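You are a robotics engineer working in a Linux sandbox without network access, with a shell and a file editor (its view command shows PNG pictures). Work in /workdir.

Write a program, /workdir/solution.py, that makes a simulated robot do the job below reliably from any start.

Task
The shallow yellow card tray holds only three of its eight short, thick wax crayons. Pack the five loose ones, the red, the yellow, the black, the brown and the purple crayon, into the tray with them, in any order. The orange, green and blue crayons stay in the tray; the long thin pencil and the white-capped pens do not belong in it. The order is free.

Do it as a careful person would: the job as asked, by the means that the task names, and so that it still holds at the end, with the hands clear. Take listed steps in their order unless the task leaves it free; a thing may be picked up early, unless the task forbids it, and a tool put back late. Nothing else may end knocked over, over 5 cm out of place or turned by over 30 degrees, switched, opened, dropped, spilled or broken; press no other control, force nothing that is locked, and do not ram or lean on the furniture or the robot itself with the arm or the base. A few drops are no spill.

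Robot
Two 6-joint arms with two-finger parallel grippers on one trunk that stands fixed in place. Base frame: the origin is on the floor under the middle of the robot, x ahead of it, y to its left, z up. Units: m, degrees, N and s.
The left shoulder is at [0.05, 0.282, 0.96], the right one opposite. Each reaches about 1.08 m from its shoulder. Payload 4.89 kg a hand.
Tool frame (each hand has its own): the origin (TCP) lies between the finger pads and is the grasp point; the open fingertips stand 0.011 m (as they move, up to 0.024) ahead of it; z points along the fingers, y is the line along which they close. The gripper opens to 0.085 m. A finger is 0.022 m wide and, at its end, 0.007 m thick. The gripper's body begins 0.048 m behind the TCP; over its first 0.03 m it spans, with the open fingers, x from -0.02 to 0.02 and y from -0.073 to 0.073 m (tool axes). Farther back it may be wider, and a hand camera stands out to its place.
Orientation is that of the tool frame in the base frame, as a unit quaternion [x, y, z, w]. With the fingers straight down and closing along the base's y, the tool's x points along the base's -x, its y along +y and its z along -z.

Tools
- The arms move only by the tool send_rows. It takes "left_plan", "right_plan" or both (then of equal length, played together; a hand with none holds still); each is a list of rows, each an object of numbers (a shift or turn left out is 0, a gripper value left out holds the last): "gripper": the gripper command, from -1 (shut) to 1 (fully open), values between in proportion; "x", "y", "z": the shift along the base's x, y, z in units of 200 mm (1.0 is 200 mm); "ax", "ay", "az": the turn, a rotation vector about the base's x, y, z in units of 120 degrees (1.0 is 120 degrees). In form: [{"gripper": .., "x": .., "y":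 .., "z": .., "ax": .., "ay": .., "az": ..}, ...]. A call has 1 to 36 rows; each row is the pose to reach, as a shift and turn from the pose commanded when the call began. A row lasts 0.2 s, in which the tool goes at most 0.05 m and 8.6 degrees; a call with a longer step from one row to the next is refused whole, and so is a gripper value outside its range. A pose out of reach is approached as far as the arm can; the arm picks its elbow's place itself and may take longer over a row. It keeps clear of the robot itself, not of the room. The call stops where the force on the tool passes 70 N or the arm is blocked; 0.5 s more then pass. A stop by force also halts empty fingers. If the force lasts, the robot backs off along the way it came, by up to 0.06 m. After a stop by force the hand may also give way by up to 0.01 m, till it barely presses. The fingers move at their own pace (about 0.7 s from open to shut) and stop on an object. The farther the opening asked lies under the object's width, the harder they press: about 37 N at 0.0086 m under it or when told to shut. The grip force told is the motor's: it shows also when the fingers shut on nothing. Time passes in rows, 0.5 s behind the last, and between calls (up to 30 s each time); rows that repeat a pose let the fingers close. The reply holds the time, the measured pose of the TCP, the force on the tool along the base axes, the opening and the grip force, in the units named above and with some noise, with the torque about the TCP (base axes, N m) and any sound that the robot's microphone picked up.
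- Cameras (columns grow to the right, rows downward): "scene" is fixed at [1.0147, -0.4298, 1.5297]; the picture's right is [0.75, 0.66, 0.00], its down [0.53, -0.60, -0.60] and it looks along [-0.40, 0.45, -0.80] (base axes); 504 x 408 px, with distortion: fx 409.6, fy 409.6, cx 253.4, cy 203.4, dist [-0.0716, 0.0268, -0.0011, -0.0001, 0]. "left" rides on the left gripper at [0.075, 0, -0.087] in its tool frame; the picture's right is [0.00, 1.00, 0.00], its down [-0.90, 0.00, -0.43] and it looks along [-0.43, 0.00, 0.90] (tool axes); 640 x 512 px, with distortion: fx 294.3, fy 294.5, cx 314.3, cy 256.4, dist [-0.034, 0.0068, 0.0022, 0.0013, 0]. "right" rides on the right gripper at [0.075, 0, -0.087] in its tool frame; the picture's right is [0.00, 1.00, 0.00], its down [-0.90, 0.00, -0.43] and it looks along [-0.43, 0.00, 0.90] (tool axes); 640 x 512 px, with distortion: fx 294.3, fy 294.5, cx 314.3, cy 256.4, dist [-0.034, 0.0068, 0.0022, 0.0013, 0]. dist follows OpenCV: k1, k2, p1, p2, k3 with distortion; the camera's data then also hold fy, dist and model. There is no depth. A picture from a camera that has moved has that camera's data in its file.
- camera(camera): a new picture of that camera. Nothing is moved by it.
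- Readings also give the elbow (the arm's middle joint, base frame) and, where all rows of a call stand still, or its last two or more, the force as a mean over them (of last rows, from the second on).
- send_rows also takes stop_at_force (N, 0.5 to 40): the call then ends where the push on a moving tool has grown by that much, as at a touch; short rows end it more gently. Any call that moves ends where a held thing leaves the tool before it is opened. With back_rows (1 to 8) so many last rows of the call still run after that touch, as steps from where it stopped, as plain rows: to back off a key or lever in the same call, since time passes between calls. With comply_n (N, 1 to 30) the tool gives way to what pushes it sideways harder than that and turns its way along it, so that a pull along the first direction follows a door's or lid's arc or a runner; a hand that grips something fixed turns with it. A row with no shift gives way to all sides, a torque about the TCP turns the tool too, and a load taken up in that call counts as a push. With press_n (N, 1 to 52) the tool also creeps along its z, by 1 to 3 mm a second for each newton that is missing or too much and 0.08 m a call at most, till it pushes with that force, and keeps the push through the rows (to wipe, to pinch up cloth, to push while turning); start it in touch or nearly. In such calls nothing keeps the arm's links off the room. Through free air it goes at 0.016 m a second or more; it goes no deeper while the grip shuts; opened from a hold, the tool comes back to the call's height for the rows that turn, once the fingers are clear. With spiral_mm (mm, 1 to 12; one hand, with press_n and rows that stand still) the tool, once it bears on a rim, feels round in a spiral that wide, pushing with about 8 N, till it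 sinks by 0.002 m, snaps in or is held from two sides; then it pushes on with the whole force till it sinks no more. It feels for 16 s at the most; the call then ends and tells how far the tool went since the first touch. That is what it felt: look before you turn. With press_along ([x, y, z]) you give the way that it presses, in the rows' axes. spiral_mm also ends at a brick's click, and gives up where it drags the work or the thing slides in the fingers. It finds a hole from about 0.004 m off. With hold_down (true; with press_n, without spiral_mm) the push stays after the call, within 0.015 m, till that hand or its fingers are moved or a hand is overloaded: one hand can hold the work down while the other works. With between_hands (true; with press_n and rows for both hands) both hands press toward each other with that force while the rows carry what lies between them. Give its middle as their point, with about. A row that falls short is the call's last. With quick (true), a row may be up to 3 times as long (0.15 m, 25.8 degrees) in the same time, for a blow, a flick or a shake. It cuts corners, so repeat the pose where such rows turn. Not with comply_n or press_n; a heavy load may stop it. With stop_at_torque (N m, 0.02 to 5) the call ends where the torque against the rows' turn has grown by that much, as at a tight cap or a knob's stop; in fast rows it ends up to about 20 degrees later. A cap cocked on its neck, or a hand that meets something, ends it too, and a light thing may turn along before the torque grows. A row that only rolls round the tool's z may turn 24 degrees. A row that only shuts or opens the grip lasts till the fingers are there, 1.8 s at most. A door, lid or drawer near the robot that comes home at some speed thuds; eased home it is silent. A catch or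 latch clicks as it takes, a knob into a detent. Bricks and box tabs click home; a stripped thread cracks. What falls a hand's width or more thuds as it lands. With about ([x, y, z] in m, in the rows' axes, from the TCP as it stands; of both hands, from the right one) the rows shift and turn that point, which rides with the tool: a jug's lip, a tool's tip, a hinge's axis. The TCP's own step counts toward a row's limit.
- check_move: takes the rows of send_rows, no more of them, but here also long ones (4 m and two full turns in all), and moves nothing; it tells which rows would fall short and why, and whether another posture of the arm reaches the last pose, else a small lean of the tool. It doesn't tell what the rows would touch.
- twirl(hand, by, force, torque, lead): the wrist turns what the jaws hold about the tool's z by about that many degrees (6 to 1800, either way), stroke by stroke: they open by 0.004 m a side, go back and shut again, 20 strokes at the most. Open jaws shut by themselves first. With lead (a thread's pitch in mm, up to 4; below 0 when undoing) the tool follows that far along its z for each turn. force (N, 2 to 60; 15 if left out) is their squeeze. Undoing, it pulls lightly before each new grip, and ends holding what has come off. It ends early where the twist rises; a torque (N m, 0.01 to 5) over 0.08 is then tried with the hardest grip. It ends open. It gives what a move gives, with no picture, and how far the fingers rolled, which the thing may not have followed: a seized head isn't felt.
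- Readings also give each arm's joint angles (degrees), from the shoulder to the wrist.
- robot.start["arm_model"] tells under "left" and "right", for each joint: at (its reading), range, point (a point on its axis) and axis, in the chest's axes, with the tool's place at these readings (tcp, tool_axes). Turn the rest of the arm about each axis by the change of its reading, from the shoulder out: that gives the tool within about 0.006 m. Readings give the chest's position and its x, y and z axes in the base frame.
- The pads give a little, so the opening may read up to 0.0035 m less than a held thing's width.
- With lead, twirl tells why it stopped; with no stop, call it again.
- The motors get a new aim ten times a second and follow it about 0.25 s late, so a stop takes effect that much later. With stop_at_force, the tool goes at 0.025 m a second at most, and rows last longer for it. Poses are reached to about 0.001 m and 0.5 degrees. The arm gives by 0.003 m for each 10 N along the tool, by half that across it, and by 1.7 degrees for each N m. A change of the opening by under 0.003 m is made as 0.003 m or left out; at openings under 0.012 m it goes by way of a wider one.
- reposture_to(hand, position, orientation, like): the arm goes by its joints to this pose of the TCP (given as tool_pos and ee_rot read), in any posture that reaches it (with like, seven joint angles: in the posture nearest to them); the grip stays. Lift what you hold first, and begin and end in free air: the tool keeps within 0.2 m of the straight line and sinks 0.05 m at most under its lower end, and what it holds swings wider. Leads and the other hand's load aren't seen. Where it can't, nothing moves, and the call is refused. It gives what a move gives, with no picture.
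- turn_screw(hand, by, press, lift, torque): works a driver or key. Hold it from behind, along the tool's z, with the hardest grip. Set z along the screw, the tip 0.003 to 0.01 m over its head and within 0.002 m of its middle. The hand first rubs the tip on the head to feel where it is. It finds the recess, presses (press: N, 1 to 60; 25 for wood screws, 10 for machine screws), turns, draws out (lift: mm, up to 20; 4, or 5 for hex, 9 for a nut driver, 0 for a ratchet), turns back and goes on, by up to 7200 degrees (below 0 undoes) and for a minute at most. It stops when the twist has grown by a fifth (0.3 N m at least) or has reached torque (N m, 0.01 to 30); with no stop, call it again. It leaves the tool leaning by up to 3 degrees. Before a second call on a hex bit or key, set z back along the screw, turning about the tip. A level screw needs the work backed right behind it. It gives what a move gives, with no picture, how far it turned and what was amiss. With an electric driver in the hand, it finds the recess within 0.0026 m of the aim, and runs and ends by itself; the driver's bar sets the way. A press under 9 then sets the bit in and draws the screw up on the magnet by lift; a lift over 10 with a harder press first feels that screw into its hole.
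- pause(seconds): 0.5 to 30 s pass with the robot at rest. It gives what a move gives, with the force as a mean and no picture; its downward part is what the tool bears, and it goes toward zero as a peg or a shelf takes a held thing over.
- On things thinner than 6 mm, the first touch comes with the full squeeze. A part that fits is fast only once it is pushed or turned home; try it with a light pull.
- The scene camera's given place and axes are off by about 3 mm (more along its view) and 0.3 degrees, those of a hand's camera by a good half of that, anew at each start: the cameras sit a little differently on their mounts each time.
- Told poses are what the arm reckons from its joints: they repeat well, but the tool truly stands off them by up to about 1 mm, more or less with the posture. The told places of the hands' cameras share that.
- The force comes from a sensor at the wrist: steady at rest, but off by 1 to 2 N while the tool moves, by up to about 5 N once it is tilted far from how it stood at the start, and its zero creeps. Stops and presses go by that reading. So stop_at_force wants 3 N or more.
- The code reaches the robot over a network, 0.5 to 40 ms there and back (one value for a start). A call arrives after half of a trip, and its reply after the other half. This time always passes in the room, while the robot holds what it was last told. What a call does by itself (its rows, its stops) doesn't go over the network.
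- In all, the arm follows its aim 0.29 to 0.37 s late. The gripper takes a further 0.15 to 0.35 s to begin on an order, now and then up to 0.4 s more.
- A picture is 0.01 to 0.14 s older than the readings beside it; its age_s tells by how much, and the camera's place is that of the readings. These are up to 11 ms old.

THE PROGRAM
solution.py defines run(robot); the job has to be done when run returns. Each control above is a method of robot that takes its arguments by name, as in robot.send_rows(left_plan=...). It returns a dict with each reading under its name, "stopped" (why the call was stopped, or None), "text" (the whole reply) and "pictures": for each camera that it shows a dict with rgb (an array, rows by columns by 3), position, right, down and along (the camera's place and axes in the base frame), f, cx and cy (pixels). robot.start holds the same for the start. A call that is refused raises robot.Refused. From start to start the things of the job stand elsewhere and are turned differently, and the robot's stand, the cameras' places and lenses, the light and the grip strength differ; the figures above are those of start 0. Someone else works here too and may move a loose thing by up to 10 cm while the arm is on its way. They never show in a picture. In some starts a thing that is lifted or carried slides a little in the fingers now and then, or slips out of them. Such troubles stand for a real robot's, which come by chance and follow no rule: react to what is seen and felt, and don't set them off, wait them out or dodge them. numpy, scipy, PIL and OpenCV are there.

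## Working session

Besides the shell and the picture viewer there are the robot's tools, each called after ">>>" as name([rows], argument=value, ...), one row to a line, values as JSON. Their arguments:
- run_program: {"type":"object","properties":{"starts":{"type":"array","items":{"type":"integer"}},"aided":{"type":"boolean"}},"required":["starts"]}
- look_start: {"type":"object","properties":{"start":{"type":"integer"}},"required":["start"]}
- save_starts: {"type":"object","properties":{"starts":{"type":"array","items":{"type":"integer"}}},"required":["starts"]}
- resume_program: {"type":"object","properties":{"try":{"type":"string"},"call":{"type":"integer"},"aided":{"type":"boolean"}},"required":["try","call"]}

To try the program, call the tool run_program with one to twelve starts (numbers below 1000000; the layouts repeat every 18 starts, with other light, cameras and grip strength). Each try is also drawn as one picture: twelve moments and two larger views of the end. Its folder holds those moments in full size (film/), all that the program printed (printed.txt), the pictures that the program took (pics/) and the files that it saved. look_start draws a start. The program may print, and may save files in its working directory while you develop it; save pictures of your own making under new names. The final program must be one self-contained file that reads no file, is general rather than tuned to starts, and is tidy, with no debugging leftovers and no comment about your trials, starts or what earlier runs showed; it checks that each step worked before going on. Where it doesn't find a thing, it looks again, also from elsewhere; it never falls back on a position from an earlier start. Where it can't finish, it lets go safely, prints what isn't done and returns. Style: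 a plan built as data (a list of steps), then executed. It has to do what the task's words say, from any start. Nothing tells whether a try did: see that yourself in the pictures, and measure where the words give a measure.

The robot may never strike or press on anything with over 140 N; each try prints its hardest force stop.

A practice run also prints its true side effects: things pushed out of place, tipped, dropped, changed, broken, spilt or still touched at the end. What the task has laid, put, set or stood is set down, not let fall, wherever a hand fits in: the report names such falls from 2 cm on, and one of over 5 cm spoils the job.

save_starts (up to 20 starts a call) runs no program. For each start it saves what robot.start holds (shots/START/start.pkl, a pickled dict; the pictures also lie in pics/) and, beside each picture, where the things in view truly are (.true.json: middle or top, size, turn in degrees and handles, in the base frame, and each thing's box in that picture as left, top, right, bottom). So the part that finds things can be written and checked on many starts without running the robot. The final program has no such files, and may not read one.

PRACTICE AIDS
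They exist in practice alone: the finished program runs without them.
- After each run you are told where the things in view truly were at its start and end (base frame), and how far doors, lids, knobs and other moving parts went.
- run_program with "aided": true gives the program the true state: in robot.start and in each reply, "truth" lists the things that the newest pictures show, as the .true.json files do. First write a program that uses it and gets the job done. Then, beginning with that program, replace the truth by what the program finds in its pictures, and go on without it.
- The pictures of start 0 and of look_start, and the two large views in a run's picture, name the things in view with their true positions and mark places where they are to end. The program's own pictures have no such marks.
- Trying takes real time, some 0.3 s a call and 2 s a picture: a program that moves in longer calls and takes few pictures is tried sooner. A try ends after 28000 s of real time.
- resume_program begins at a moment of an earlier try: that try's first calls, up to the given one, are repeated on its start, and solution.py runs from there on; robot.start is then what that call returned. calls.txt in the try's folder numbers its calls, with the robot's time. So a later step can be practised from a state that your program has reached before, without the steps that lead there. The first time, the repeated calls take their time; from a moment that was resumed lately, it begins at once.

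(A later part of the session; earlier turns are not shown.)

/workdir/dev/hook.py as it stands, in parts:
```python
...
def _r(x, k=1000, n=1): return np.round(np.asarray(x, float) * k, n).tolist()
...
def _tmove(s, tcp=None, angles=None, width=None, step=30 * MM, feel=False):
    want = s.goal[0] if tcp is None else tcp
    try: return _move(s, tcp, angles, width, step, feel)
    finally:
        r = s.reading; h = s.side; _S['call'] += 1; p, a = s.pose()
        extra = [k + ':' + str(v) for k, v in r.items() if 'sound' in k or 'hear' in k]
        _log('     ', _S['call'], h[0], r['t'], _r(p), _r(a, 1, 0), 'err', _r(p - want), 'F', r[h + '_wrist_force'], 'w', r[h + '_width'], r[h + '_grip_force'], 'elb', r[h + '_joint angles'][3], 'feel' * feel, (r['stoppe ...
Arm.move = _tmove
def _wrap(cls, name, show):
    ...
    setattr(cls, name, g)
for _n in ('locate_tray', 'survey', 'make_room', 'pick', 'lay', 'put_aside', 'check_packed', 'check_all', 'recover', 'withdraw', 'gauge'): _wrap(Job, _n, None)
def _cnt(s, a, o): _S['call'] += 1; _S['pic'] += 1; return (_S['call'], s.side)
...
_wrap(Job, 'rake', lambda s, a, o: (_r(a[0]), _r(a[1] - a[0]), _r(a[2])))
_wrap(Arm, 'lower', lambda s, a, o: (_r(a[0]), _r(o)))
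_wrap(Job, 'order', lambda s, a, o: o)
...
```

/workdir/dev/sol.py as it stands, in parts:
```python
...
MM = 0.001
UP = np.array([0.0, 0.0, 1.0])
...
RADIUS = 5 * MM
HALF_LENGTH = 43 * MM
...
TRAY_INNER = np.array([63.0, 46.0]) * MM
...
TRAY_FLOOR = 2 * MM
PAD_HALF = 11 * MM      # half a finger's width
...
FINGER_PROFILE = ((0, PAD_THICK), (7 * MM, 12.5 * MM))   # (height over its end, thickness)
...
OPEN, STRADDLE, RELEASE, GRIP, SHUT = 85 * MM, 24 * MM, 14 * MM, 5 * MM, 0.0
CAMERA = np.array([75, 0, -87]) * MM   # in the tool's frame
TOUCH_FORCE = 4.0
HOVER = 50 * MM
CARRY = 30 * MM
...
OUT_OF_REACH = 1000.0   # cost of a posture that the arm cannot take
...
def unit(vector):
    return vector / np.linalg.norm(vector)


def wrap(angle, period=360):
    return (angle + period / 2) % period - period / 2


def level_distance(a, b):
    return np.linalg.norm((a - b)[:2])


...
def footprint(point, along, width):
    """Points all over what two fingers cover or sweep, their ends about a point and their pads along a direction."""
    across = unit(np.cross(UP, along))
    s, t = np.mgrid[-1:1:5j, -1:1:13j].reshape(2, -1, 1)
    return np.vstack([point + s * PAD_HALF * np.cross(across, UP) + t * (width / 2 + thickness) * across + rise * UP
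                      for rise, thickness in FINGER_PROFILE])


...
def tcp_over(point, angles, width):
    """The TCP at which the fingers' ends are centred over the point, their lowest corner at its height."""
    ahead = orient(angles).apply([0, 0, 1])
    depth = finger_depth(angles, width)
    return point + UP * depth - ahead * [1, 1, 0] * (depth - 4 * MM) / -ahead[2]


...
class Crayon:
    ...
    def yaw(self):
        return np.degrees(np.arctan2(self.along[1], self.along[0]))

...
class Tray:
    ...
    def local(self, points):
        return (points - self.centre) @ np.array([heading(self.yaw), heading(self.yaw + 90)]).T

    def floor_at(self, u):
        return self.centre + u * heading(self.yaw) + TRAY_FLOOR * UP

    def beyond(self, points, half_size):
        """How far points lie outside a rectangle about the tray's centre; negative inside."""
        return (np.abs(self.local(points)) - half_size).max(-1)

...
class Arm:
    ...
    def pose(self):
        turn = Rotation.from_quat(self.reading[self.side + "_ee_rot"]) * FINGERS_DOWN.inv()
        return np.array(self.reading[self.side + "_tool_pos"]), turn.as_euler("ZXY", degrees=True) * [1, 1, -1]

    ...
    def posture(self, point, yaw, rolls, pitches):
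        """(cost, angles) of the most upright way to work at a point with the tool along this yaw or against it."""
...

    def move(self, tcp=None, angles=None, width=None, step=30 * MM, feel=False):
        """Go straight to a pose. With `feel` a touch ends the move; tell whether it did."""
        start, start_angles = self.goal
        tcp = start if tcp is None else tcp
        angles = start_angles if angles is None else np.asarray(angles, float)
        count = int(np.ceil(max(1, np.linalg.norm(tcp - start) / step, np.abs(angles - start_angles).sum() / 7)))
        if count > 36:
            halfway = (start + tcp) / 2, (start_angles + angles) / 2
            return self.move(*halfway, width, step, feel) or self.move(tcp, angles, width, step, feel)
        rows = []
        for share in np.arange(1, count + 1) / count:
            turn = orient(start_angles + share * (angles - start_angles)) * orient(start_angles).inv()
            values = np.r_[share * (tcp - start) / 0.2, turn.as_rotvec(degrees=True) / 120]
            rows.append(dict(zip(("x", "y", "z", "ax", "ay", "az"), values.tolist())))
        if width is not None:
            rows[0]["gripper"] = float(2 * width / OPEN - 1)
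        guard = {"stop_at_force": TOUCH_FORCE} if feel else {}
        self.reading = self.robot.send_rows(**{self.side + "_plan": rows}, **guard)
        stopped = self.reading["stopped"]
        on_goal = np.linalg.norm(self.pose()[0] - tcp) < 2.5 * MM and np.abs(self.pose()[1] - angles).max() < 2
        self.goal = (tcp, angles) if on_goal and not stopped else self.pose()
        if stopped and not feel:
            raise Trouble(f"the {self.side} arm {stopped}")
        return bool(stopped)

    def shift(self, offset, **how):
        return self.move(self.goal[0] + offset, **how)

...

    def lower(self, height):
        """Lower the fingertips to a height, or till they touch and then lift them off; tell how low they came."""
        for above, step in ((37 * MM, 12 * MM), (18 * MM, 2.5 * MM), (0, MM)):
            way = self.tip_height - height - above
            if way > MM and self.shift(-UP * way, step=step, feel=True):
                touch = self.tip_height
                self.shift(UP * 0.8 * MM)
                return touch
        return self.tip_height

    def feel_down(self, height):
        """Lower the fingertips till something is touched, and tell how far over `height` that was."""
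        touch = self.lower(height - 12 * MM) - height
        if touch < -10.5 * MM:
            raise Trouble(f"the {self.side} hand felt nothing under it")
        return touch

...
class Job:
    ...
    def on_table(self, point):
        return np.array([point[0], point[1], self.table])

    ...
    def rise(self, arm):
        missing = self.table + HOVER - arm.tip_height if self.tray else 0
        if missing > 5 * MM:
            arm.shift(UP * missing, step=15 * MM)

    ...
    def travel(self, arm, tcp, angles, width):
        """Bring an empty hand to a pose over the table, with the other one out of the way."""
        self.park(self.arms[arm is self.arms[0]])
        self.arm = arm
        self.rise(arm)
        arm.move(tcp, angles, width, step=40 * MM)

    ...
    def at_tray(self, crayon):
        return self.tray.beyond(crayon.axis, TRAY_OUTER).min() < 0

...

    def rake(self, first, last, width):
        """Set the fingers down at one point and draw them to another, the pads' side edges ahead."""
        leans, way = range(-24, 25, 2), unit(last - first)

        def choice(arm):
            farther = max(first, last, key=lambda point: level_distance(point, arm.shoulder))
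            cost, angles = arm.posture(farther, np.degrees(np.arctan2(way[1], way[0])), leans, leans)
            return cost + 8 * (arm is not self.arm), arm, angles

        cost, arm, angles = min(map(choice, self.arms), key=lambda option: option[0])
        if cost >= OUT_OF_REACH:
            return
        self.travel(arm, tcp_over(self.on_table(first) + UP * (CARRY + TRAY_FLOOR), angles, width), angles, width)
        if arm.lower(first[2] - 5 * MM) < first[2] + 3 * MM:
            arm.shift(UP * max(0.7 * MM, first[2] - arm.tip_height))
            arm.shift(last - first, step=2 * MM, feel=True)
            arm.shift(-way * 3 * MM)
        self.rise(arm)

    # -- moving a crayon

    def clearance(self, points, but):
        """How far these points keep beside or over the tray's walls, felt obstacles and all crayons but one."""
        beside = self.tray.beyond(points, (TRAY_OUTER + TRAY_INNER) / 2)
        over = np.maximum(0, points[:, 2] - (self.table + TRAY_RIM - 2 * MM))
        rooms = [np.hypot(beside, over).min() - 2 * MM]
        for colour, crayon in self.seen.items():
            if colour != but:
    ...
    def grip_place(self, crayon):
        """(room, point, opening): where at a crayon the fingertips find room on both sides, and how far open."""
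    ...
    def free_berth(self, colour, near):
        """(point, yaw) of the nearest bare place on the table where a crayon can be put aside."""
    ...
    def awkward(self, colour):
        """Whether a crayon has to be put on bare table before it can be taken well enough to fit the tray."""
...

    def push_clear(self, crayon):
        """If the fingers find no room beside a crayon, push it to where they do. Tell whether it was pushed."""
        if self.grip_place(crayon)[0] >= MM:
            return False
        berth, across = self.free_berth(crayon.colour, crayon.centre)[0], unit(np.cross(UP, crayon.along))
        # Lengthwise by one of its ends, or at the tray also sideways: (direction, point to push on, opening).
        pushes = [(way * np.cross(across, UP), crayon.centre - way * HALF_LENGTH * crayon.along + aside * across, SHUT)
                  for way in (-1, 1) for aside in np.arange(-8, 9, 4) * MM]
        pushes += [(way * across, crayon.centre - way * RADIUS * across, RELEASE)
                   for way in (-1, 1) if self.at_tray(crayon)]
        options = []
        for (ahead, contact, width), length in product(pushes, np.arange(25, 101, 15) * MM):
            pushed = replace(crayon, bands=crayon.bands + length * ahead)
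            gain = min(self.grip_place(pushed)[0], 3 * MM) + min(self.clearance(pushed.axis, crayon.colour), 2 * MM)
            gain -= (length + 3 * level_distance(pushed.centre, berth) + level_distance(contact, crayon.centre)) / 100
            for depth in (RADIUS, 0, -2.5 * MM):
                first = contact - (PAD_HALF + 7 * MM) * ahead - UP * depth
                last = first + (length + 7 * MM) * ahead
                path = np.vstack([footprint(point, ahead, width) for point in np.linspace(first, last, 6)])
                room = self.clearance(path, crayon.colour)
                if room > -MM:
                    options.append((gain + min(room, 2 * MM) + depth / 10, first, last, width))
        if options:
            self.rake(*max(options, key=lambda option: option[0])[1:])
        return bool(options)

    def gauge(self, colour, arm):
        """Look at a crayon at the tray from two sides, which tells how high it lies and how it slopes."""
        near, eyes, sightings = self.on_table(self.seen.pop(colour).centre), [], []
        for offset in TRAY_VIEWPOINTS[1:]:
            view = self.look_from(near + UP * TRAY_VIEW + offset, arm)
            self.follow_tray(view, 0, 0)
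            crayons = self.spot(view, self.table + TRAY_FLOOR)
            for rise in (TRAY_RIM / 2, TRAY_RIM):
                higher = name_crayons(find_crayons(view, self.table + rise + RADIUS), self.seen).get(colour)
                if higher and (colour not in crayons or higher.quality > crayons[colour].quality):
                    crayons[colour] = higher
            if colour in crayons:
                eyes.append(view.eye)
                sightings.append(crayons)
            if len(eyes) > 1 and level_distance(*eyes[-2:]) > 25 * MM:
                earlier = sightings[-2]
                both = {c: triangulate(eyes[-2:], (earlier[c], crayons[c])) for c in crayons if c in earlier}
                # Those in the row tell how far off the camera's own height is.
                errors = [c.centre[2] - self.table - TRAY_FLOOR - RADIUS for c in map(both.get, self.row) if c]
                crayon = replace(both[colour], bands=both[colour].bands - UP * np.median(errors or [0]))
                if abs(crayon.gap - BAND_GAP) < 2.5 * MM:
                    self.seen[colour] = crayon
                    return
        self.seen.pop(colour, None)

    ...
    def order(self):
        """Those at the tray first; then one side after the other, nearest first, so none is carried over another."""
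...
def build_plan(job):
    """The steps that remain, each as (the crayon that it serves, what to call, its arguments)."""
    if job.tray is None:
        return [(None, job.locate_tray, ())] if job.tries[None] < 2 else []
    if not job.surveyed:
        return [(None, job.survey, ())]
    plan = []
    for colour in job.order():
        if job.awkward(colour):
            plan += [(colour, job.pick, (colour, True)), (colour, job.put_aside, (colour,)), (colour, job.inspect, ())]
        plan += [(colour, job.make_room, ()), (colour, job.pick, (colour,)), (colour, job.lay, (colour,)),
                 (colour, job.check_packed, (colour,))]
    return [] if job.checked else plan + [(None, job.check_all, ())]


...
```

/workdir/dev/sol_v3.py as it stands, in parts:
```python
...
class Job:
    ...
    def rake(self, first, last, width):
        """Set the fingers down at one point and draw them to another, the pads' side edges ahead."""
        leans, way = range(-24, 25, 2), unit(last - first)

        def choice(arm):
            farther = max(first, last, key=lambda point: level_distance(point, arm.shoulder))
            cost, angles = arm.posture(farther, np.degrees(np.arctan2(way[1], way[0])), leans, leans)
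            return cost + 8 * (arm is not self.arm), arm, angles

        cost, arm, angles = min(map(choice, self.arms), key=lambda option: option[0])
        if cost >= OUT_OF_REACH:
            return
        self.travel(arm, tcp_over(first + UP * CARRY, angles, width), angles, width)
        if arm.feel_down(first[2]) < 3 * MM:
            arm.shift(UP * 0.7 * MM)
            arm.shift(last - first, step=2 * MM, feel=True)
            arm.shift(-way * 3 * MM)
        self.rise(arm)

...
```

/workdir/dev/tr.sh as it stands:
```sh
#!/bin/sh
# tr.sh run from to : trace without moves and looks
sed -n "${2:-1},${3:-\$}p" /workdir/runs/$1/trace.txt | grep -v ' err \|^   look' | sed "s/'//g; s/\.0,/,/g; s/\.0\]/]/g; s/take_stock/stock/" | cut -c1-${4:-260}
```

```bash
cd /workdir; n=$(grep -n "FAULT purple" runs/012_start3/trace.txt | cut -d: -f1); sh dev/tr.sh 012_start3 $n '$' 215 | grep -v "spot\|   lower" ; echo; sh dev/tr.sh 012_start9 1 '$' 200 | grep  "FAULT\|  fault\|gauge\|push_clear\|rake\|TROUBLE\|^PICK" | head -70
```

```text
FAULT purple row
PICK purple False
   feel_down 0.1
  fault [-53.3, -2.2] 0 3.161228073867906
RECOVER purple
   stock ([802.3, 122, 760.7], 30.6, 1, [(orange, -60.5, 1.0), (green, -41.9, 0.3), (blue, -34.1, 0.2), (yellow, -23.9, 0.4), (red, -14.4, 0.1), (black, -4.5, 0.0), (brown, 11, 0.4)], v, [-0.1, 0.5, -0.5, -0.5, -1.4
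   unseated [(purple, [-51.8, -4.2], 55.6, 0)] usual 53.9
   order [purple]
PICK purple True
GAUGE purple
   gauge (purple, [762.2, 94.3, 773], uv, [-50.4, -2.3], slant, 0, z, [12.2, 12.3], gap, 54.3, grip, [-1.2, -0, 10.8, 24])
   rake ([782, 106.1, 773], [-66.1, -39.5, 0], 14.0)
   push_clear (True, (purple, [762.2, 94.3, 773], uv, [-50.4, -2.3], slant, 0, z, [12.2, 12.3], gap, 54.3, grip, [-1.2, -0, 10.8, 24]))
   push_clear (False, (purple, [705, 57.1, 765.7], uv, [-50.7, -5.5], slant, 0, z, [5, 5], gap, 55.1, grip, [-4.5, 0, 0, 24]))
  TROUBLE pick the fingers did not close on the purple crayon alone
RECOVER purple
   stock ([746.4, 88.2, 760.7], 30.5, 0.99, [(orange, -58.9, 0.1), (purple, -49.8, 0.2), (green, -40, 0.2), (blue, -31.3, 0.6), (yellow, -21.1, 0.4), (red, -11.8, 0.3), (black, -2.1, 0.6), (brown, 8.2, 3.1)], v, [-2
   order []
CHECK_ALL
   stock ([746.4, 88.2, 760.7], 30.5, 0.99, [(orange, -58.9, 0.2), (purple, -49.8, 0.2), (green, -40, 0.2), (blue, -31.3, 0.6), (yellow, -21.1, 0.3), (red, -11.8, 0.3), (black, -2.2, 0.6), (brown, 8.2, 3.0)], v, [-2
   stock ([746.9, 88.8, 760.7], 30.7, 1, [(orange, -59.7, 0.3), (purple, -50.6, 0.1), (green, -40.7, 0.2), (blue, -31.7, 0.2), (yellow, -21.6, 0.1), (red, -12.2, 0.2), (black, -2.6, 0.2), (brown, 10.6, 0.3)], v, [-3
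   stock ([746.9, 87, 760.7], 30.6, 1, [(orange, -59.1, 0.0), (purple, -49.9, 0.0), (green, -40, 0.5), (blue, -31.4, 0.5), (yellow, -21.3, 0.2), (red, -11.7, 0.3), (black, -2.2, 0.5), (brown, 7.3, 0.3)], v, [-2.2, -
   order []
WITHDRAW

FAULT black wall
PICK black False
  fault [-78, -10.5] 0 28.399262068896235
FAULT brown path
PICK brown False
  fault [17.7, 55.2] 0 0.7627899862934707
PICK brown True
   gauge (brown, [864.8, -85.3, 779.6], uv, [19.8, 59.5], slant, 0, z, [6.9, 27.2], gap, 55, grip, [7.6, -11.8, 10.7, 24])
   push_clear (False, (brown, [864.8, -85.3, 779.6], uv, [19.8, 59.5], slant, 0, z, [6.9, 27.2], gap, 55, grip, [7.6, -11.8, 10.7, 24]))
PICK brown False
   rake ([856.1, -24.3, 762], [12.5, 4.9, 0], 14.0)
FAULT purple row
PICK purple False
  fault [-42.8, -2.8] 0 16.4756544165034
PICK black True
   rake ([919.7, 72.9, 760], [39.4, -99.5, 0], 0.0)
   push_clear (True, (black, [942.2, 16.2, 765], uv, [-88, -6.4], slant, 0, z, [5, 5], gap, 54.2, grip, [0.7, 0, 0, 15]))
   push_clear (False, (black, [954.9, -5.4, 765], uv, [-92, 18.3], slant, 3, z, [5, 5], gap, 54.1, grip, [4.2, 0, 0, 15]))
PICK black False
   rake ([833.4, -33.2, 762], [14.4, 5.7, 0], 14.0)
FAULT yellow roll
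PICK yellow False
  fault from [848.8, 130.9, 817.7] row 1 of 5.381741497870064 step [-1.7, -30, 0]
PICK orange True
   gauge (orange, [918.8, -0.5, 768.9], uv, [-59.4, 0.7], slant, 0, z, [7.8, 8.7], gap, 54.2, grip, [-3.8, -0.1, 3.3, 19])
   rake ([892.6, 54.8, 772], [39.4, -99.5, 0], 0.0)
   push_clear (True, (orange, [918.8, -0.5, 768.9], uv, [-59.4, 0.7], slant, 0, z, [7.8, 8.7], gap, 54.2, grip, [-3.8, -0.1, 3.3, 19]))
   gauge (orange, [926.6, -25, 767.7], uv, [-57.7, 26.4], slant, -2, z, [7, 7.2], gap, 54.8, grip, [-4.4, -0, 2.1, 24])
   rake ([947.3, -82.4, 769.9], [-10.9, 30.1, 0], 0.0)
   push_clear (True, (orange, [926.6, -25, 767.7], uv, [-57.7, 26.4], slant, -2, z, [7, 7.2], gap, 54.8, grip, [-4.4, -0, 2.1, 24]))
   gauge (orange, [926.1, -25.1, 767.7], uv, [-57.3, 26.3], slant, -1, z, [7, 7.2], gap, 54.6, grip, [-4.1, -0, 2.1, 24])
   rake ([946.9, -82.4, 769.9], [-10.9, 30.1, 0], 0.0)
   push_clear (True, (orange, [926.1, -25.1, 767.7], uv, [-57.3, 26.3], slant, -1, z, [7, 7.2], gap, 54.6, grip, [-4.1, -0, 2.1, 24]))
   gauge (orange, [926.2, -25.1, 767.6], uv, [-57.3, 26.3], slant, -1, z, [7, 7.1], gap, 54.5, grip, [-4, -0, 2.1, 24])
   rake ([947, -82.5, 770], [-10.9, 30.1, 0], 0.0)
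   push_clear (True, (orange, [926.2, -25.1, 767.6], uv, [-57.3, 26.3], slant, -1, z, [7, 7.1], gap, 54.5, grip, [-4, -0, 2.1, 24]))
   gauge (orange, [926, -25.2, 767.6], uv, [-57.1, 26.4], slant, -2, z, [7, 7.2], gap, 54.5, grip, [-4, -0, 2.1, 24])
   rake ([946.8, -82.6, 770], [-10.9, 30.1, 0], 0.0)
   push_clear (True, (orange, [926, -25.2, 767.6], uv, [-57.1, 26.4], slant, -2, z, [7, 7.2], gap, 54.5, grip, [-4, -0, 2.1, 24]))
   gauge (orange, [926.2, -25.3, 767.7], uv, [-57.3, 26.5], slant, -1, z, [7, 7.2], gap, 54.6, grip, [-3.9, -0, 2.1, 24])
   rake ([947, -82.6, 770], [-10.9, 30.1, 0], 0.0)
   push_clear (True, (orange, [926.2, -25.3, 767.7], uv, [-57.3, 26.5], slant, -1, z, [7, 7.2], gap, 54.6, grip, [-3.9, -0, 2.1, 24]))
   gauge (orange, [926.2, -25.1, 767.7], uv, [-57.3, 26.3], slant, -1, z, [6.9, 7.3], gap, 54.6, grip, [-3.8, -0, 2.1, 24])
   rake ([947.1, -82.4, 769.9], [-10.9, 30.1, 0], 0.0)
   push_clear (True, (orange, [926.2, -25.1, 767.7], uv, [-57.3, 26.3], slant, -1, z, [6.9, 7.3], gap, 54.6, grip, [-3.8, -0, 2.1, 24]))
   gauge (orange, [926.3, -25, 767.6], uv, [-57.5, 26.2], slant, -2, z, [7.1, 7.1], gap, 54.5, grip, [-4, -0, 2.1, 24])
   rake ([947, -82.3, 770.1], [-10.9, 30.1, 0], 0.0)
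   push_clear (True, (orange, [926.3, -25, 767.6], uv, [-57.5, 26.2], slant, -2, z, [7.1, 7.1], gap, 54.5, grip, [-4, -0, 2.1, 24]))
  TROUBLE pick the orange crayon does not show where it should
PICK orange True
   gauge (orange, [926, -25, 767.7], uv, [-62.4, -0.7], slant, 0, z, [6.9, 7.3], gap, 54.4, grip, [-3.7, -0, 2.1, 24])
   push_clear (False, (orange, [926, -25, 767.7], uv, [-62.4, -0.7], slant, 0, z, [6.9, 7.3], gap, 54.4, grip, [-3.7, -0, 2.1, 24]))
  TROUBLE pick the fingers did not close on the orange crayon alone
PICK yellow False
   rake ([823.2, -63.2, 762.6], [14.7, 5.5, 0], 14.0)
FAULT red over
PICK red False
  fault [9.3, 39.8] 0 26.624240799858608
PICK black True
   gauge None
  TROUBLE pick the black crayon is nowhere to be seen
PICK red True
   gauge (red, [870.6, -83.6, 780.9], uv, [3.7, 35.2], slant, 5, z, [27, 16], gap, 54.2, grip, [3.2, 10.6, 15.2, 24])
   push_clear (False, (red, [870.6, -83.6, 780.9], uv, [3.7, 35.2], slant, 5, z, [27, 16], gap, 54.2, grip, [3.2, 10.6, 15.2, 24]))
PICK red False
PICK black False
  TROUBLE pick the black crayon lies awkwardly
```

```bash
cd /workdir/dev; python - <<'E'
s=open('sol.py').read()
def rep(a,b,n=1):
    global s
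    assert s.count(a)==n,(a,s.count(a)); s=s.replace(a,b)
def between(a,b,new):
    global s
    i=s.index(a); j=s.index(b,i); s=s[:i]+new+s[j:]
rep('''        self.travel(arm, tcp_over(self.on_table(first) + UP * (CARRY + TRAY_FLOOR), angles, width), angles, width)
        if arm.lower(first[2] - 5 * MM) < first[2] + 3 * MM:
            arm.shift(UP * max(0.7 * MM, first[2] - arm.tip_height))
''','''        self.travel(arm, tcp_over(first + UP * CARRY, angles, width), angles, width)
        if arm.feel_down(first[2]) < 3 * MM:
            arm.shift(UP * 0.7 * MM)
''')
between('    def rake','    # -- moving a crayon','''    def stand_over(self, points, yaw, width):
        """Bring a hand that reaches all these points over the first of them, its pads along this yaw."""
        leans = range(-24, 25, 2)

        def choice(arm):
            farthest = max(points, key=lambda point: level_distance(point, arm.shoulder))
            cost, angles = arm.posture(farthest, yaw, leans, leans)
            return cost + 8 * (arm is not self.arm), arm, angles

        cost, arm, angles = min(map(choice, self.arms), key=lambda option: option[0])
        if cost < OUT_OF_REACH:
            self.travel(arm, tcp_over(points[0] + UP * CARRY, angles, width), angles, width)
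        return cost < OUT_OF_REACH

    def rake(self, first, last, width):
        """Set the fingers down at one point and draw them to another, the pads' side edges ahead."""
        way = unit(last - first)
        if self.stand_over((first, last), np.degrees(np.arctan2(way[1], way[0])), width):
            arm = self.arm
            if arm.feel_down(first[2]) < 3 * MM:
                arm.shift(UP * 0.7 * MM)
                arm.shift(last - first, step=2 * MM, feel=TOUCH_FORCE)
                arm.shift(-way * 3 * MM)
            self.rise(arm)

    def on_row(self, colour):
        """Whether a crayon lies crosswise between the tray's walls, but on other crayons or wedged between them."""
        crayon = self.seen.get(colour)
        return (crayon is not None and abs(wrap(crayon.yaw - self.tray.yaw - 90, 180)) < 12
                and self.tray.beyond(crayon.centre, (TRAY_INNER[0], 8 * MM)) < 0)

    def press_home(self, colour):
        """Press such a crayon down to the floor; its neighbours give way."""
        self.gauge(colour, self.arm)
        if self.on_row(colour):
            limit = TRAY_INNER[0] - FINGER_PROFILE[-1][1]
            point = self.tray.floor_at(np.clip(self.tray.local(self.seen[colour].centre)[0], -limit, limit))
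            if self.stand_over([point], self.tray.yaw + 90, SHUT):
                self.arm.lower(point[2] + RADIUS, PRESS_FORCE)
                self.rise(self.arm)

''')
between('    def push_clear','    def gauge','''    def push_clear(self, crayon):
        """If the fingers find no room beside a crayon on the table, push it lengthwise till they do; tell if so."""
        if self.at_tray(crayon) or self.grip_place(crayon)[0] >= MM:
            return False
        berth, across = self.free_berth(crayon.colour, crayon.centre)[0], np.cross(UP, crayon.along)
        options = []
        for way, length in product((-1, 1), np.arange(30, 101, 10) * MM):
            ahead = way * crayon.along
            pushed = replace(crayon, bands=crayon.bands + length * ahead)
            gain = min(self.grip_place(pushed)[0], 3 * MM) - (length + 3 * level_distance(pushed.centre, berth)) / 100
            gain += min(self.clearance(pushed.axis, crayon.colour), 2 * MM)
            for aside in np.arange(-8, 9, 2) * MM:
                last = self.on_table(pushed.centre) + aside * across - (HALF_LENGTH + PAD_HALF) * ahead
                first = last - (length + 7 * MM) * ahead
                path = np.vstack([footprint(point, ahead, SHUT) for point in np.linspace(first, last, 6)])
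                options.append((gain + min(self.clearance(path, crayon.colour), 2 * MM) - abs(aside) / 5, first, last))
        self.rake(*max(options, key=lambda option: option[0])[1:], SHUT)
        return True

''')
rep("near, eyes, sightings = self.on_table(self.seen.pop(colour).centre), [], []","near, eyes, sightings = self.on_table(self.seen.pop(colour).centre + self.tray.centre) , [], []")
rep("near, eyes, sightings = self.on_table(self.seen.pop(colour).centre + self.tray.centre) , [], []","near, eyes, sightings = self.on_table((self.seen.pop(colour).centre + self.tray.centre) / 2), [], []")
rep('''step=30 * MM, feel=False):
        """Go straight to a pose. With `feel` a touch ends the move; tell whether it did."""''','''step=30 * MM, feel=None):
        """Go straight to a pose. With `feel` a touch of that force ends the move; tell whether it did."""''')
rep('''{"stop_at_force": TOUCH_FORCE} if feel''','''{"stop_at_force": feel} if feel''')
rep("def lower(self, height):","def lower(self, height, force=TOUCH_FORCE):")
rep("self.shift(-UP * way, step=step, feel=True)","self.shift(-UP * way, step=step, feel=force)")
rep("TOUCH_FORCE = 4.0\n","TOUCH_FORCE, PRESS_FORCE = 4.0, 8.0\n")
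rep('''    for colour in job.order():
        if job.awkward(colour):
''','''    for colour in job.order():
        if job.on_row(colour) and job.tries[colour] % 2:
            plan += [(colour, job.press_home, (colour,)), (colour, job.check_packed, (colour,))]
            continue
        if job.awkward(colour):
''')
open('sol.py','w').write(s)
h=open('hook.py').read()
h=h.replace("'withdraw', 'gauge'","'withdraw', 'press_home'").replace("step=30 * MM, feel=False","step=30 * MM, feel=None").replace("'feel' * feel","'feel' * bool(feel)").replace("_wrap(Arm, 'lower', lambda s, a, o: (_r(a[0]), _r(o)))","_wrap(Arm, 'lower', lambda s, a, o: (_r(a[0]), _r(o), *a[1:]))")
open('hook.py','w').write(h)
E
grep -n "feel=" sol.py; awk 'length>120{print FILENAME": "FNR}' sol.py
```

```text
554:    def move(self, tcp=None, angles=None, width=None, step=30 * MM, feel=None):
592:            if way > MM and self.shift(-UP * way, step=step, feel=force):
814:                arm.shift(last - first, step=2 * MM, feel=TOUCH_FORCE)
```

```bash
cd /workdir && cat dev/sol.py | sed -n 1,420p
```

```text
"""Pack the five loose crayons into the card tray, beside the three that lie in it.

Each crayon is taken by its middle and laid crosswise on the tray's floor, a finger's width from
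the row. The side edges of the pads then nudge it up to the row, which makes room for the next.
Lengths are in metres, angles in degrees.
"""

from collections import Counter
from dataclasses import dataclass, replace
from itertools import product

import cv2
import numpy as np
from scipy.optimize import least_squares, linear_sum_assignment
from scipy.spatial.transform import Rotation

MM = 0.001
UP = np.array([0.0, 0.0, 1.0])

STAYING = ("orange", "green", "blue")
# The wrappers' colours, from the logarithms r, g, b of their pixels: (r - g, (r + g) / 2 - b, (r + g) / 2).
COLOURS = {"red": (0.98, 0.47, 4.75), "yellow": (0.12, 1.21, 5.35), "black": (0.06, 0.06, 4.1),
           "brown": (0.33, 0.41, 4.55), "purple": (0.36, -0.45, 4.4), "orange": (0.39, 0.99, 5.15),
           "green": (-0.76, 0.26, 4.55), "blue": (-0.08, -0.58, 4.15)}
PALEST = 0.38           # the least hue that glare leaves of a colour
WHITE = 5.6

RADIUS = 5 * MM
HALF_LENGTH = 43 * MM
BAND_GAP = 53.7 * MM    # between a crayon's two white bands
BAND_SHIFT = 6.3 * MM   # from midway between the bands toward the tip lies the crayon's centre
ROW_PITCH = 11.5 * MM   # from crayon to crayon in a closed row

TRAY_OUTER = np.array([67.5, 50.2]) * MM   # half length, half width
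TRAY_INNER = np.array([63.0, 46.0]) * MM
TRAY_RIM = 17 * MM
TRAY_FLOOR = 2 * MM

PAD_HALF = 11 * MM      # half a finger's width
PAD_THICK = 7 * MM
FINGER_PROFILE = ((0, PAD_THICK), (7 * MM, 12.5 * MM))   # (height over its end, thickness)
FINGER_ROOM = 18 * MM   # from a held crayon's axis to whatever lies beside the finger
OPEN, STRADDLE, RELEASE, GRIP, SHUT = 85 * MM, 24 * MM, 14 * MM, 5 * MM, 0.0
CAMERA = np.array([75, 0, -87]) * MM   # in the tool's frame
TOUCH_FORCE, PRESS_FORCE = 4.0, 8.0
HOVER = 50 * MM
CARRY = 30 * MM
CARRY_STEP = 30 * MM    # in a row
TRAY_VIEW = 0.10        # the TCP's height for a look into the tray
TABLE_VIEW = 0.17       # and for a look over the table
TRAY_VIEWPOINTS = ((0, 0, 0), (0.03, 0.04, 0.02), (0.03, -0.04, 0.02), (0.05, 0, 0.01), (-0.02, 0, 0.03))
TRIES = 6               # for each crayon
SETBACKS = 20           # in all
LIKELY, CERTAIN = 0.2, 0.28   # how well a sighting has to match a crayon
OUT_OF_REACH = 1000.0   # cost of a posture that the arm cannot take


class Trouble(Exception):
    """A step did not work out; the job is looked over and planned again."""


# ---------------------------------------------------------------- geometry

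def heading(yaw):
    return np.array([np.cos(np.radians(yaw)), np.sin(np.radians(yaw)), 0.0])


def unit(vector):
    return vector / np.linalg.norm(vector)


def wrap(angle, period=360):
    return (angle + period / 2) % period - period / 2


def level_distance(a, b):
    return np.linalg.norm((a - b)[:2])


FINGERS_DOWN = Rotation.from_quat([0, 1, 0, 0])


def orient(angles):
    """Tool orientation for (yaw, roll, pitch); with a positive pitch the fingers lean toward the yaw."""
    return Rotation.from_euler("ZXY", np.multiply(angles, [1, 1, -1]), degrees=True) * FINGERS_DOWN


def finger_reach(width):
    """How far the fingertips stand ahead of the TCP."""
    return np.interp(width / MM, [10, 25, 40, 60, 85], [24.2, 24.0, 22.6, 19.0, 11.0]) * MM


def footprint(point, along, width):
    """Points all over what two fingers cover or sweep, their ends about a point and their pads along a direction."""
    across = unit(np.cross(UP, along))
    s, t = np.mgrid[-1:1:5j, -1:1:13j].reshape(2, -1, 1)
    return np.vstack([point + s * PAD_HALF * np.cross(across, UP) + t * (width / 2 + thickness) * across + rise * UP
                      for rise, thickness in FINGER_PROFILE])


def finger_depth(angles, width):
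    """How far the fingers' lowest corner lies under the TCP."""
    return np.abs(orient(angles).as_matrix()[2]) @ [PAD_HALF, width / 2 + PAD_THICK, finger_reach(width)]


def tcp_over(point, angles, width):
    """The TCP at which the fingers' ends are centred over the point, their lowest corner at its height."""
    ahead = orient(angles).apply([0, 0, 1])
    depth = finger_depth(angles, width)
    return point + UP * depth - ahead * [1, 1, 0] * (depth - 4 * MM) / -ahead[2]


@dataclass
class Crayon:
    bands: np.ndarray      # the two white bands' places on the axis
    contrast: np.ndarray   # how clearly each of them shows
    tip: float             # evidence that the tip lies beyond the second band, not the first
    matches: dict          # colour: how much it looks like the crayon of that colour
    colour: str = None

    @property
    def quality(self):
        return self.matches[self.colour] if self.colour else max(self.matches.values())

    @property
    def along(self):
        return unit(self.bands[1] - self.bands[0])

    @property
    def yaw(self):
        return np.degrees(np.arctan2(self.along[1], self.along[0]))

    @property
    def gap(self):
        return np.linalg.norm(self.bands[1] - self.bands[0])

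    @property
    def pointing(self):
        return self.along * np.copysign(1, self.tip)

    @property
    def centre(self):
        return self.bands.mean(0) + BAND_SHIFT * self.pointing

    @property
    def axis(self):
        return self.centre + np.linspace(-HALF_LENGTH, HALF_LENGTH, 30)[:, None] * self.along


@dataclass
class Tray:
    """The tray's place on the table; u runs along it from the filled end, v across it."""
    centre: np.ndarray
    yaw: float
    cover: float = 0.0     # the share of its outline that was seen

    def local(self, points):
        return (points - self.centre) @ np.array([heading(self.yaw), heading(self.yaw + 90)]).T

    def floor_at(self, u):
        return self.centre + u * heading(self.yaw) + TRAY_FLOOR * UP

    def beyond(self, points, half_size):
        """How far points lie outside a rectangle about the tray's centre; negative inside."""
        return (np.abs(self.local(points)) - half_size).max(-1)

    def turned_like(self, other):
        return Tray(self.centre, other.yaw + wrap(self.yaw - other.yaw, 180), self.cover)

    def matches(self, other, distance, angle):
        return level_distance(self.centre, other.centre) < distance and abs(wrap(self.yaw - other.yaw, 180)) < angle


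# ---------------------------------------------------------------- seeing

class View:
    """A picture with its camera's model; `free` marks the pixels that the gripper does not hide."""

    def __init__(self, picture):
        self.rgb = cv2.GaussianBlur(np.asarray(picture["rgb"], np.float32), (0, 0), 0.6)
        self.tone = np.log(self.rgb + 12)
        self.eye = np.array(picture["position"], float)
        self.axes = np.array([picture["right"], picture["down"], picture["along"]], float)
        self.lens = np.array([[picture["f"], 0, picture["cx"]],
                              [0, picture.get("fy", picture["f"]), picture["cy"]], [0, 0, 1.0]])
        self.dist = np.array(picture.get("dist", [0.0] * 5), float)
        self.free = np.zeros(self.rgb.shape[:2], np.uint8)
        self.free[2:-2, 2:-2] = 1

    def hide_gripper(self, tcp, turn, width):
        half, tip = width / 2 / MM, finger_reach(width) / MM
        body = [(-40, -54), (40, -54), (-40, -65), (40, -65)]
        pad = [(half, tip), (half + 7, tip), (half + 12, tip - 7), (half, tip - 38), (half + 15, tip - 38)]
        link = [(half + 2, tip - 42), (half + 28, tip - 42), (half / 3 + 60, -62), (8, -62)]
        hidden = np.zeros_like(self.free)
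        for depth, section in ((20, body), (11, pad), (14, link)):
            for side in (-1, 1):
                corners = np.array([(x, side * y, z) for x in (-depth, depth) for y, z in section]) * MM
                pixels = self.project(tcp + turn.apply(corners)).astype(np.int32)
                cv2.fillConvexPoly(hidden, cv2.convexHull(pixels), 1)
        self.free[cv2.dilate(hidden, np.ones((5, 9), np.uint8)) > 0] = 0

    def project(self, points):
        local = (points - self.eye) @ self.axes.T
        x, y = (np.clip(local[..., i] / np.maximum(local[..., 2], MM), -1.7, 1.7) for i in (0, 1))
        k1, k2, p1, p2, k3 = self.dist
        r = x * x + y * y
        gain = 1 + r * (k1 + r * (k2 + r * k3))
        bent = np.stack([x * gain + 2 * p1 * x * y + p2 * (r + 2 * x * x),
                         y * gain + 2 * p2 * x * y + p1 * (r + 2 * y * y)], -1)
        return bent * self.lens.diagonal()[:2] + self.lens[:2, 2]

    def rays(self, pixels):
        flat = cv2.undistortPoints(np.array(pixels, float).reshape(-1, 1, 2), self.lens, self.dist)[:, 0]
        return np.c_[flat, np.ones(len(flat))] @ self.axes

    def sample(self, image, points):
        pixels = self.project(points).astype(np.float32)
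        return cv2.remap(image, pixels, None, cv2.INTER_LINEAR, borderMode=cv2.BORDER_REPLICATE)


def yellow_outlines(view):
    """For each big yellow patch the rays through its outer edge, scaled to a drop of one metre."""
    r, g, b = np.moveaxis(cv2.GaussianBlur(view.rgb, (0, 0), 0.6), -1, 0)
    yellowness = (g - 0.45 * r - 0.55 * b) / (g + 15) * (r > 0.85 * g) * view.free
    strong = yellowness[yellowness > 0.14]
    if strong.size < 500:
        return
    yellow = yellowness > np.clip(np.median(strong) - 0.1, 0.07, 0.14)
    clear = cv2.erode(view.free, np.ones((5, 5), np.uint8)) > 0
    contours = cv2.findContours(yellow.astype(np.uint8), cv2.RETR_EXTERNAL, cv2.CHAIN_APPROX_NONE)[0]
    for contour in sorted(contours, key=cv2.contourArea, reverse=True)[:3]:
        hull = cv2.convexHull(contour)
        pixels = [p for p in contour[:, 0].tolist() if clear[p[1], p[0]] and cv2.pointPolygonTest(hull, p, True) < 4]
        if len(pixels) > 80:
            rays = view.rays(pixels)
            if rays[:, 2].max() < -0.2:
                yield rays / -rays[:, 2:]


def fit_tray(view, rays, guess, free_height):
    """Fit the silhouette of the slightly flared box to an outline."""
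    level = np.linspace(0, 1, 4)[:, None, None]

    def tray_at(pose):
        return Tray(np.array([pose[0], pose[1], pose[3] if free_height else guess.centre[2]]), pose[2])

    def misses(pose):
        tray = tray_at(pose)
        points = view.eye + (view.eye[2] - tray.centre[2] - level * TRAY_RIM) * rays
        return tray.beyond(points, TRAY_OUTER - (1 - level) * MM).min(0)

    drop = view.eye[2] - guess.centre[2]
    grain = max(2 * MM, 2 * drop / view.lens[0, 0])
    pose = [*guess.centre[:2], guess.yaw, guess.centre[2]][:3 + free_height]
    for scale in (10 * MM, grain):
        pose = least_squares(misses, pose, loss="cauchy", f_scale=scale, max_nfev=25,
                             x_scale=[MM, MM, 1, MM][:len(pose)]).x
    tray = tray_at(pose)
    u, v = (tray.local(view.eye + drop * rays[np.abs(misses(pose)) < grain + MM]) / TRAY_OUTER).T
    tray.cover = len(np.unique(np.degrees(np.arctan2(v, u)) // 5)) / 72
    return tray


def find_tray(view, table=None):
    """The tray in a picture, or None. Without the table's height, the tray's size tells that as well."""
    fits = []
    for rays in yellow_outlines(view):
        middle, size, turn = cv2.minAreaRect(rays[:, :2].astype(np.float32))
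        drop = 2 * TRAY_OUTER[0] / max(size) if table is None else view.eye[2] - table
        if drop * min(size) > 40 * MM:
            centre = view.eye + drop * np.array([*middle, -1])
            fits += [fit_tray(view, rays, Tray(centre, yaw), table is None) for yaw in (turn, turn + 90)]
    return max((tray for tray in fits if tray.cover > 0.45), key=lambda tray: tray.cover, default=None)


def shifted(image, along=0, across=0):
    return np.roll(image, (across, along), (0, 1))


def ridges(white, spread):
    """By how much each pixel is whiter than its neighbours along the row."""
    before, after = shifted(white, spread), shifted(white, -spread)
    return white - 0.75 * np.maximum(before, after) - 0.25 * np.minimum(before, after)


def rod_places(view, height):
    """(middle, direction) of what looks like a thick rod with two white bands at this height, likeliest first."""
    drop = view.eye[2] - height
    centre = view.eye + drop * view.axes[2] / -view.axes[2, 2] * [0.6, 0.6, 1]
    half = int(min(1.2 * drop, 0.36) / MM)
    steps = np.arange(-half, half + 1) * MM
    ground = centre + np.stack(np.meshgrid(steps, steps, [0]), -1)[:, :, 0]
    layers = np.dstack([view.tone, view.free.astype(np.float32)])
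    layers = cv2.GaussianBlur(view.sample(layers, ground), (0, 0), 0.6)
    places = []
    for yaw in range(0, 180, 5):
        turned = cv2.warpAffine(layers, cv2.getRotationMatrix2D((half, half), yaw, 1), layers.shape[:2])
        *tones, free = cv2.split(turned)
        band = cv2.blur(np.clip(ridges(np.minimum.reduce(tones), 3), -0.1, 0.6), (1, 7))
        band = np.maximum(cv2.dilate(band, np.ones((1, 3), np.uint8)), 0) + 0.01
        slopes = [np.clip(shifted(tone, 0, 1) - shifted(tone, 0, -1), -0.5, 0.5) for tone in tones]
        edge = np.sqrt(sum(cv2.blur(slope, (61, 1)) ** 2 for slope in slopes))
        edge = cv2.dilate(edge, np.ones((3, 1), np.uint8)) + 0.01
        score = shifted(band, 27) * shifted(band, -27) * np.sqrt(shifted(edge, 0, 5) * shifted(edge, 0, -5))
        score *= cv2.blur(free, (57, 5)) > 0.9
        along, across = heading(yaw), heading(yaw + 90)
        peaks = np.argwhere((score > 0.001) & (score == cv2.dilate(score, np.ones((5, 11), np.uint8))))
        places += [(score[r, c], centre + steps[c] * along + steps[r] * across, along) for r, c in peaks]
    kept = []
    for _, middle, along in sorted(places, key=lambda place: -place[0])[:600]:
        if all(level_distance(middle, m) > 6 * MM or abs(along @ a) < 0.95 for m, a in kept):
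            kept.append((middle, along))
    return kept[:30]


# A crayon's surface is unrolled onto this grid, in millimetres along and across it.
ALONG = np.arange(-55, 55.1, 0.5)
ACROSS = np.arange(-10, 10.1, 0.5)


def unroll(view, middle, along):
    """The grid on the crayon's near surface, the grid flat through its axis, and the direction across."""
    facing = view.eye - middle
    facing = unit(facing - (facing @ along) * along)
    side = np.cross(facing, along)
    flat = middle + (ALONG[None, :, None] * along + ACROSS[:, None, None] * side) * MM
    bulge = np.sqrt(np.maximum(0, RADIUS ** 2 - (ACROSS * MM) ** 2))
    return flat + bulge[:, None, None] * facing, flat, side


def summit(profile, places, index):
    """The place of a profile's peak, between its samples."""
    a, b, c = profile[index - 1:index + 2]
    return places[index] + 0.5 * np.clip(0.5 * (c - a) / max(2 * b - a - c, 1e-6), -0.5, 0.5)


def sharpness(change):
    """From 0 to 1, how clear an edge this change of tone makes; a mere shadow counts for less."""
    size = np.linalg.norm(change - 0.6 * change.mean(-1, keepdims=True), axis=-1)
    return size / (size + 0.25)


def fit_bands(view, middle, along, reach):
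    """Place both bands of a level crayon that lies within `reach` millimetres of this pose; tell their contrast."""
    near = np.abs(ACROSS) <= 4
    for reach in (reach, 3):
        surface, flat, side = unroll(view, middle, along)
        rings = np.array([ridges(view.sample(view.tone, surface[near][::2] + t * MM * side).min(-1), 6)
                          for t in ACROSS[near]])
        tone = cv2.blur(view.sample(view.tone, flat), (41, 1))
        edge = sharpness(shifted(tone, 0, 2) - shifted(tone, 0, -2))
        flanks = np.sqrt(shifted(edge, 0, 10) * shifted(edge, 0, -10))[near][:, np.searchsorted(ALONG, 0.75 * ALONG)]
        score = cv2.GaussianBlur(np.maximum(rings, 0).mean(1) * (flanks + 0.35), (0, 0), 1.2)
        first, second = ALONG[:, None], ALONG[None]
        stretch = (second - first - 54.5) / 8
        merit = score.max(0)[:, None] + score.max(0) - 0.1 * stretch ** 2
        merit[(np.abs(first + second) > 2 * reach) | (np.abs(stretch) > 1)] = -1
        bands, contrast = [], []
        for column in np.unravel_index(merit.argmax(), merit.shape):
            row = score[1:-1, column].argmax() + 1
            s, t = summit(score[row], ALONG, column), summit(score[:, column], ACROSS[near], row)
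            ray = middle + (s * along + t * side) * MM - view.eye
            bands.append(view.eye + ray * (middle[2] - view.eye[2]) / ray[2])
            contrast.append(np.percentile(rings[row, :, column], 70))
        middle, along = (bands[0] + bands[1]) / 2, unit(bands[1] - bands[0])
    return np.array(bands), np.array(contrast)


def colour_misses(tone):
    """How far a wrapper's tone lies from each crayon's colour, however much glare pales that."""
    r, g, b = tone
    hue, known = np.array([r - g, (r + g) / 2 - b]), np.array(list(COLOURS.values()))
    hues, lightness = known[:, :2], known[:, 2]
    strength = np.linalg.norm(hues, axis=1)
    depth = np.where(strength > PALEST, np.clip(hues @ hue / strength ** 2, PALEST / strength, 1.45), 1)
    misses = np.linalg.norm(hue - depth[:, None] * hues, axis=1) + 0.13 * np.abs(np.log(depth))
    return misses + 0.35 * np.maximum(0, np.abs((r + g) / 2 - lightness) - 0.4)


def outline_edges(view, middle, along, side):
    """How sharp a crayon's outline is: along six stretches of its flanks, and at each end as a cone and as a butt."""
    run = np.linspace(-1, 1, 7)

    def edge(s, t, normal):
        points = middle + (s[:, None] * along + t[:, None] * side) * MM
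        inside, outside = view.sample(view.tone, points + np.array([[[-1.3]], [[1.3]]]) * MM * normal).mean(1)
        return sharpness(inside - outside)

    flanks = [edge(s + 9 * run, way * 5 + 0 * run, side) for s in (-20, 0, 20) for way in (-1, 1)]
    cones, butts = [], []
    for end in (-1, 1):
        ray = middle + end * 37 * MM * along - view.eye
        overhang = max(0, end * ray @ along) / np.linalg.norm(np.cross(ray, along))
        cones.append(np.mean([edge(end * (44 + 3 * run), way * (2.5 - 0.8 * run), side) for way in (-1, 1)]))
        butts.append(edge(end * (37 + overhang * np.sqrt(25 - 4 * run ** 2)), 2 * run, along))
    return np.array(flanks), np.array(cones), np.array(butts)


def fit_crayon(view, middle, along, reach=7):
    """Fit a crayon near this pose, and judge its colour, its tip and how much it looks like a crayon."""
    bands, contrast = fit_bands(view, middle, along, reach)
    along, gap = unit(bands[1] - bands[0]), np.linalg.norm(bands[1] - bands[0])
    middle = view.eye + (bands.mean(0) - view.eye) * BAND_GAP / gap
    surface, _, side = unroll(view, middle, along)
    wrapper = surface[np.ix_(np.abs(ACROSS) <= 3.5, np.abs(ALONG) < 34)]
    tones = view.sample(view.tone, wrapper).reshape(-1, 3)
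    whiteness = tones.min(1)
    # Bands, lettering and glare are left out of the wrapper's colour.
    body = tones[whiteness <= max(4.7, np.percentile(whiteness, 15))]
    hues = body - body.mean(1, keepdims=True)
    mottle = np.percentile(np.linalg.norm(hues - np.median(hues, 0), axis=1), 70)
    # The bands show the light's own colour, mixed with some of the wrapper's.
    on_bands = np.abs(np.abs(ALONG) - BAND_GAP / 2 / MM) < 0.75
    white = np.median(view.sample(view.tone, surface[np.ix_(np.abs(ACROSS) <= 3, on_bands)]), (0, 1))
    misses = colour_misses(np.median(body, 0) - 0.5 * (white - white.mean()))
    # On a pale wrapper the bands cannot stand out much.
    contrast /= np.clip(0.7 * (WHITE - np.median(whiteness)), 0.2, 1.1)
    flanks, cones, butts = outline_edges(view, middle, along, side)
    ends = cones + butts[::-1]
```

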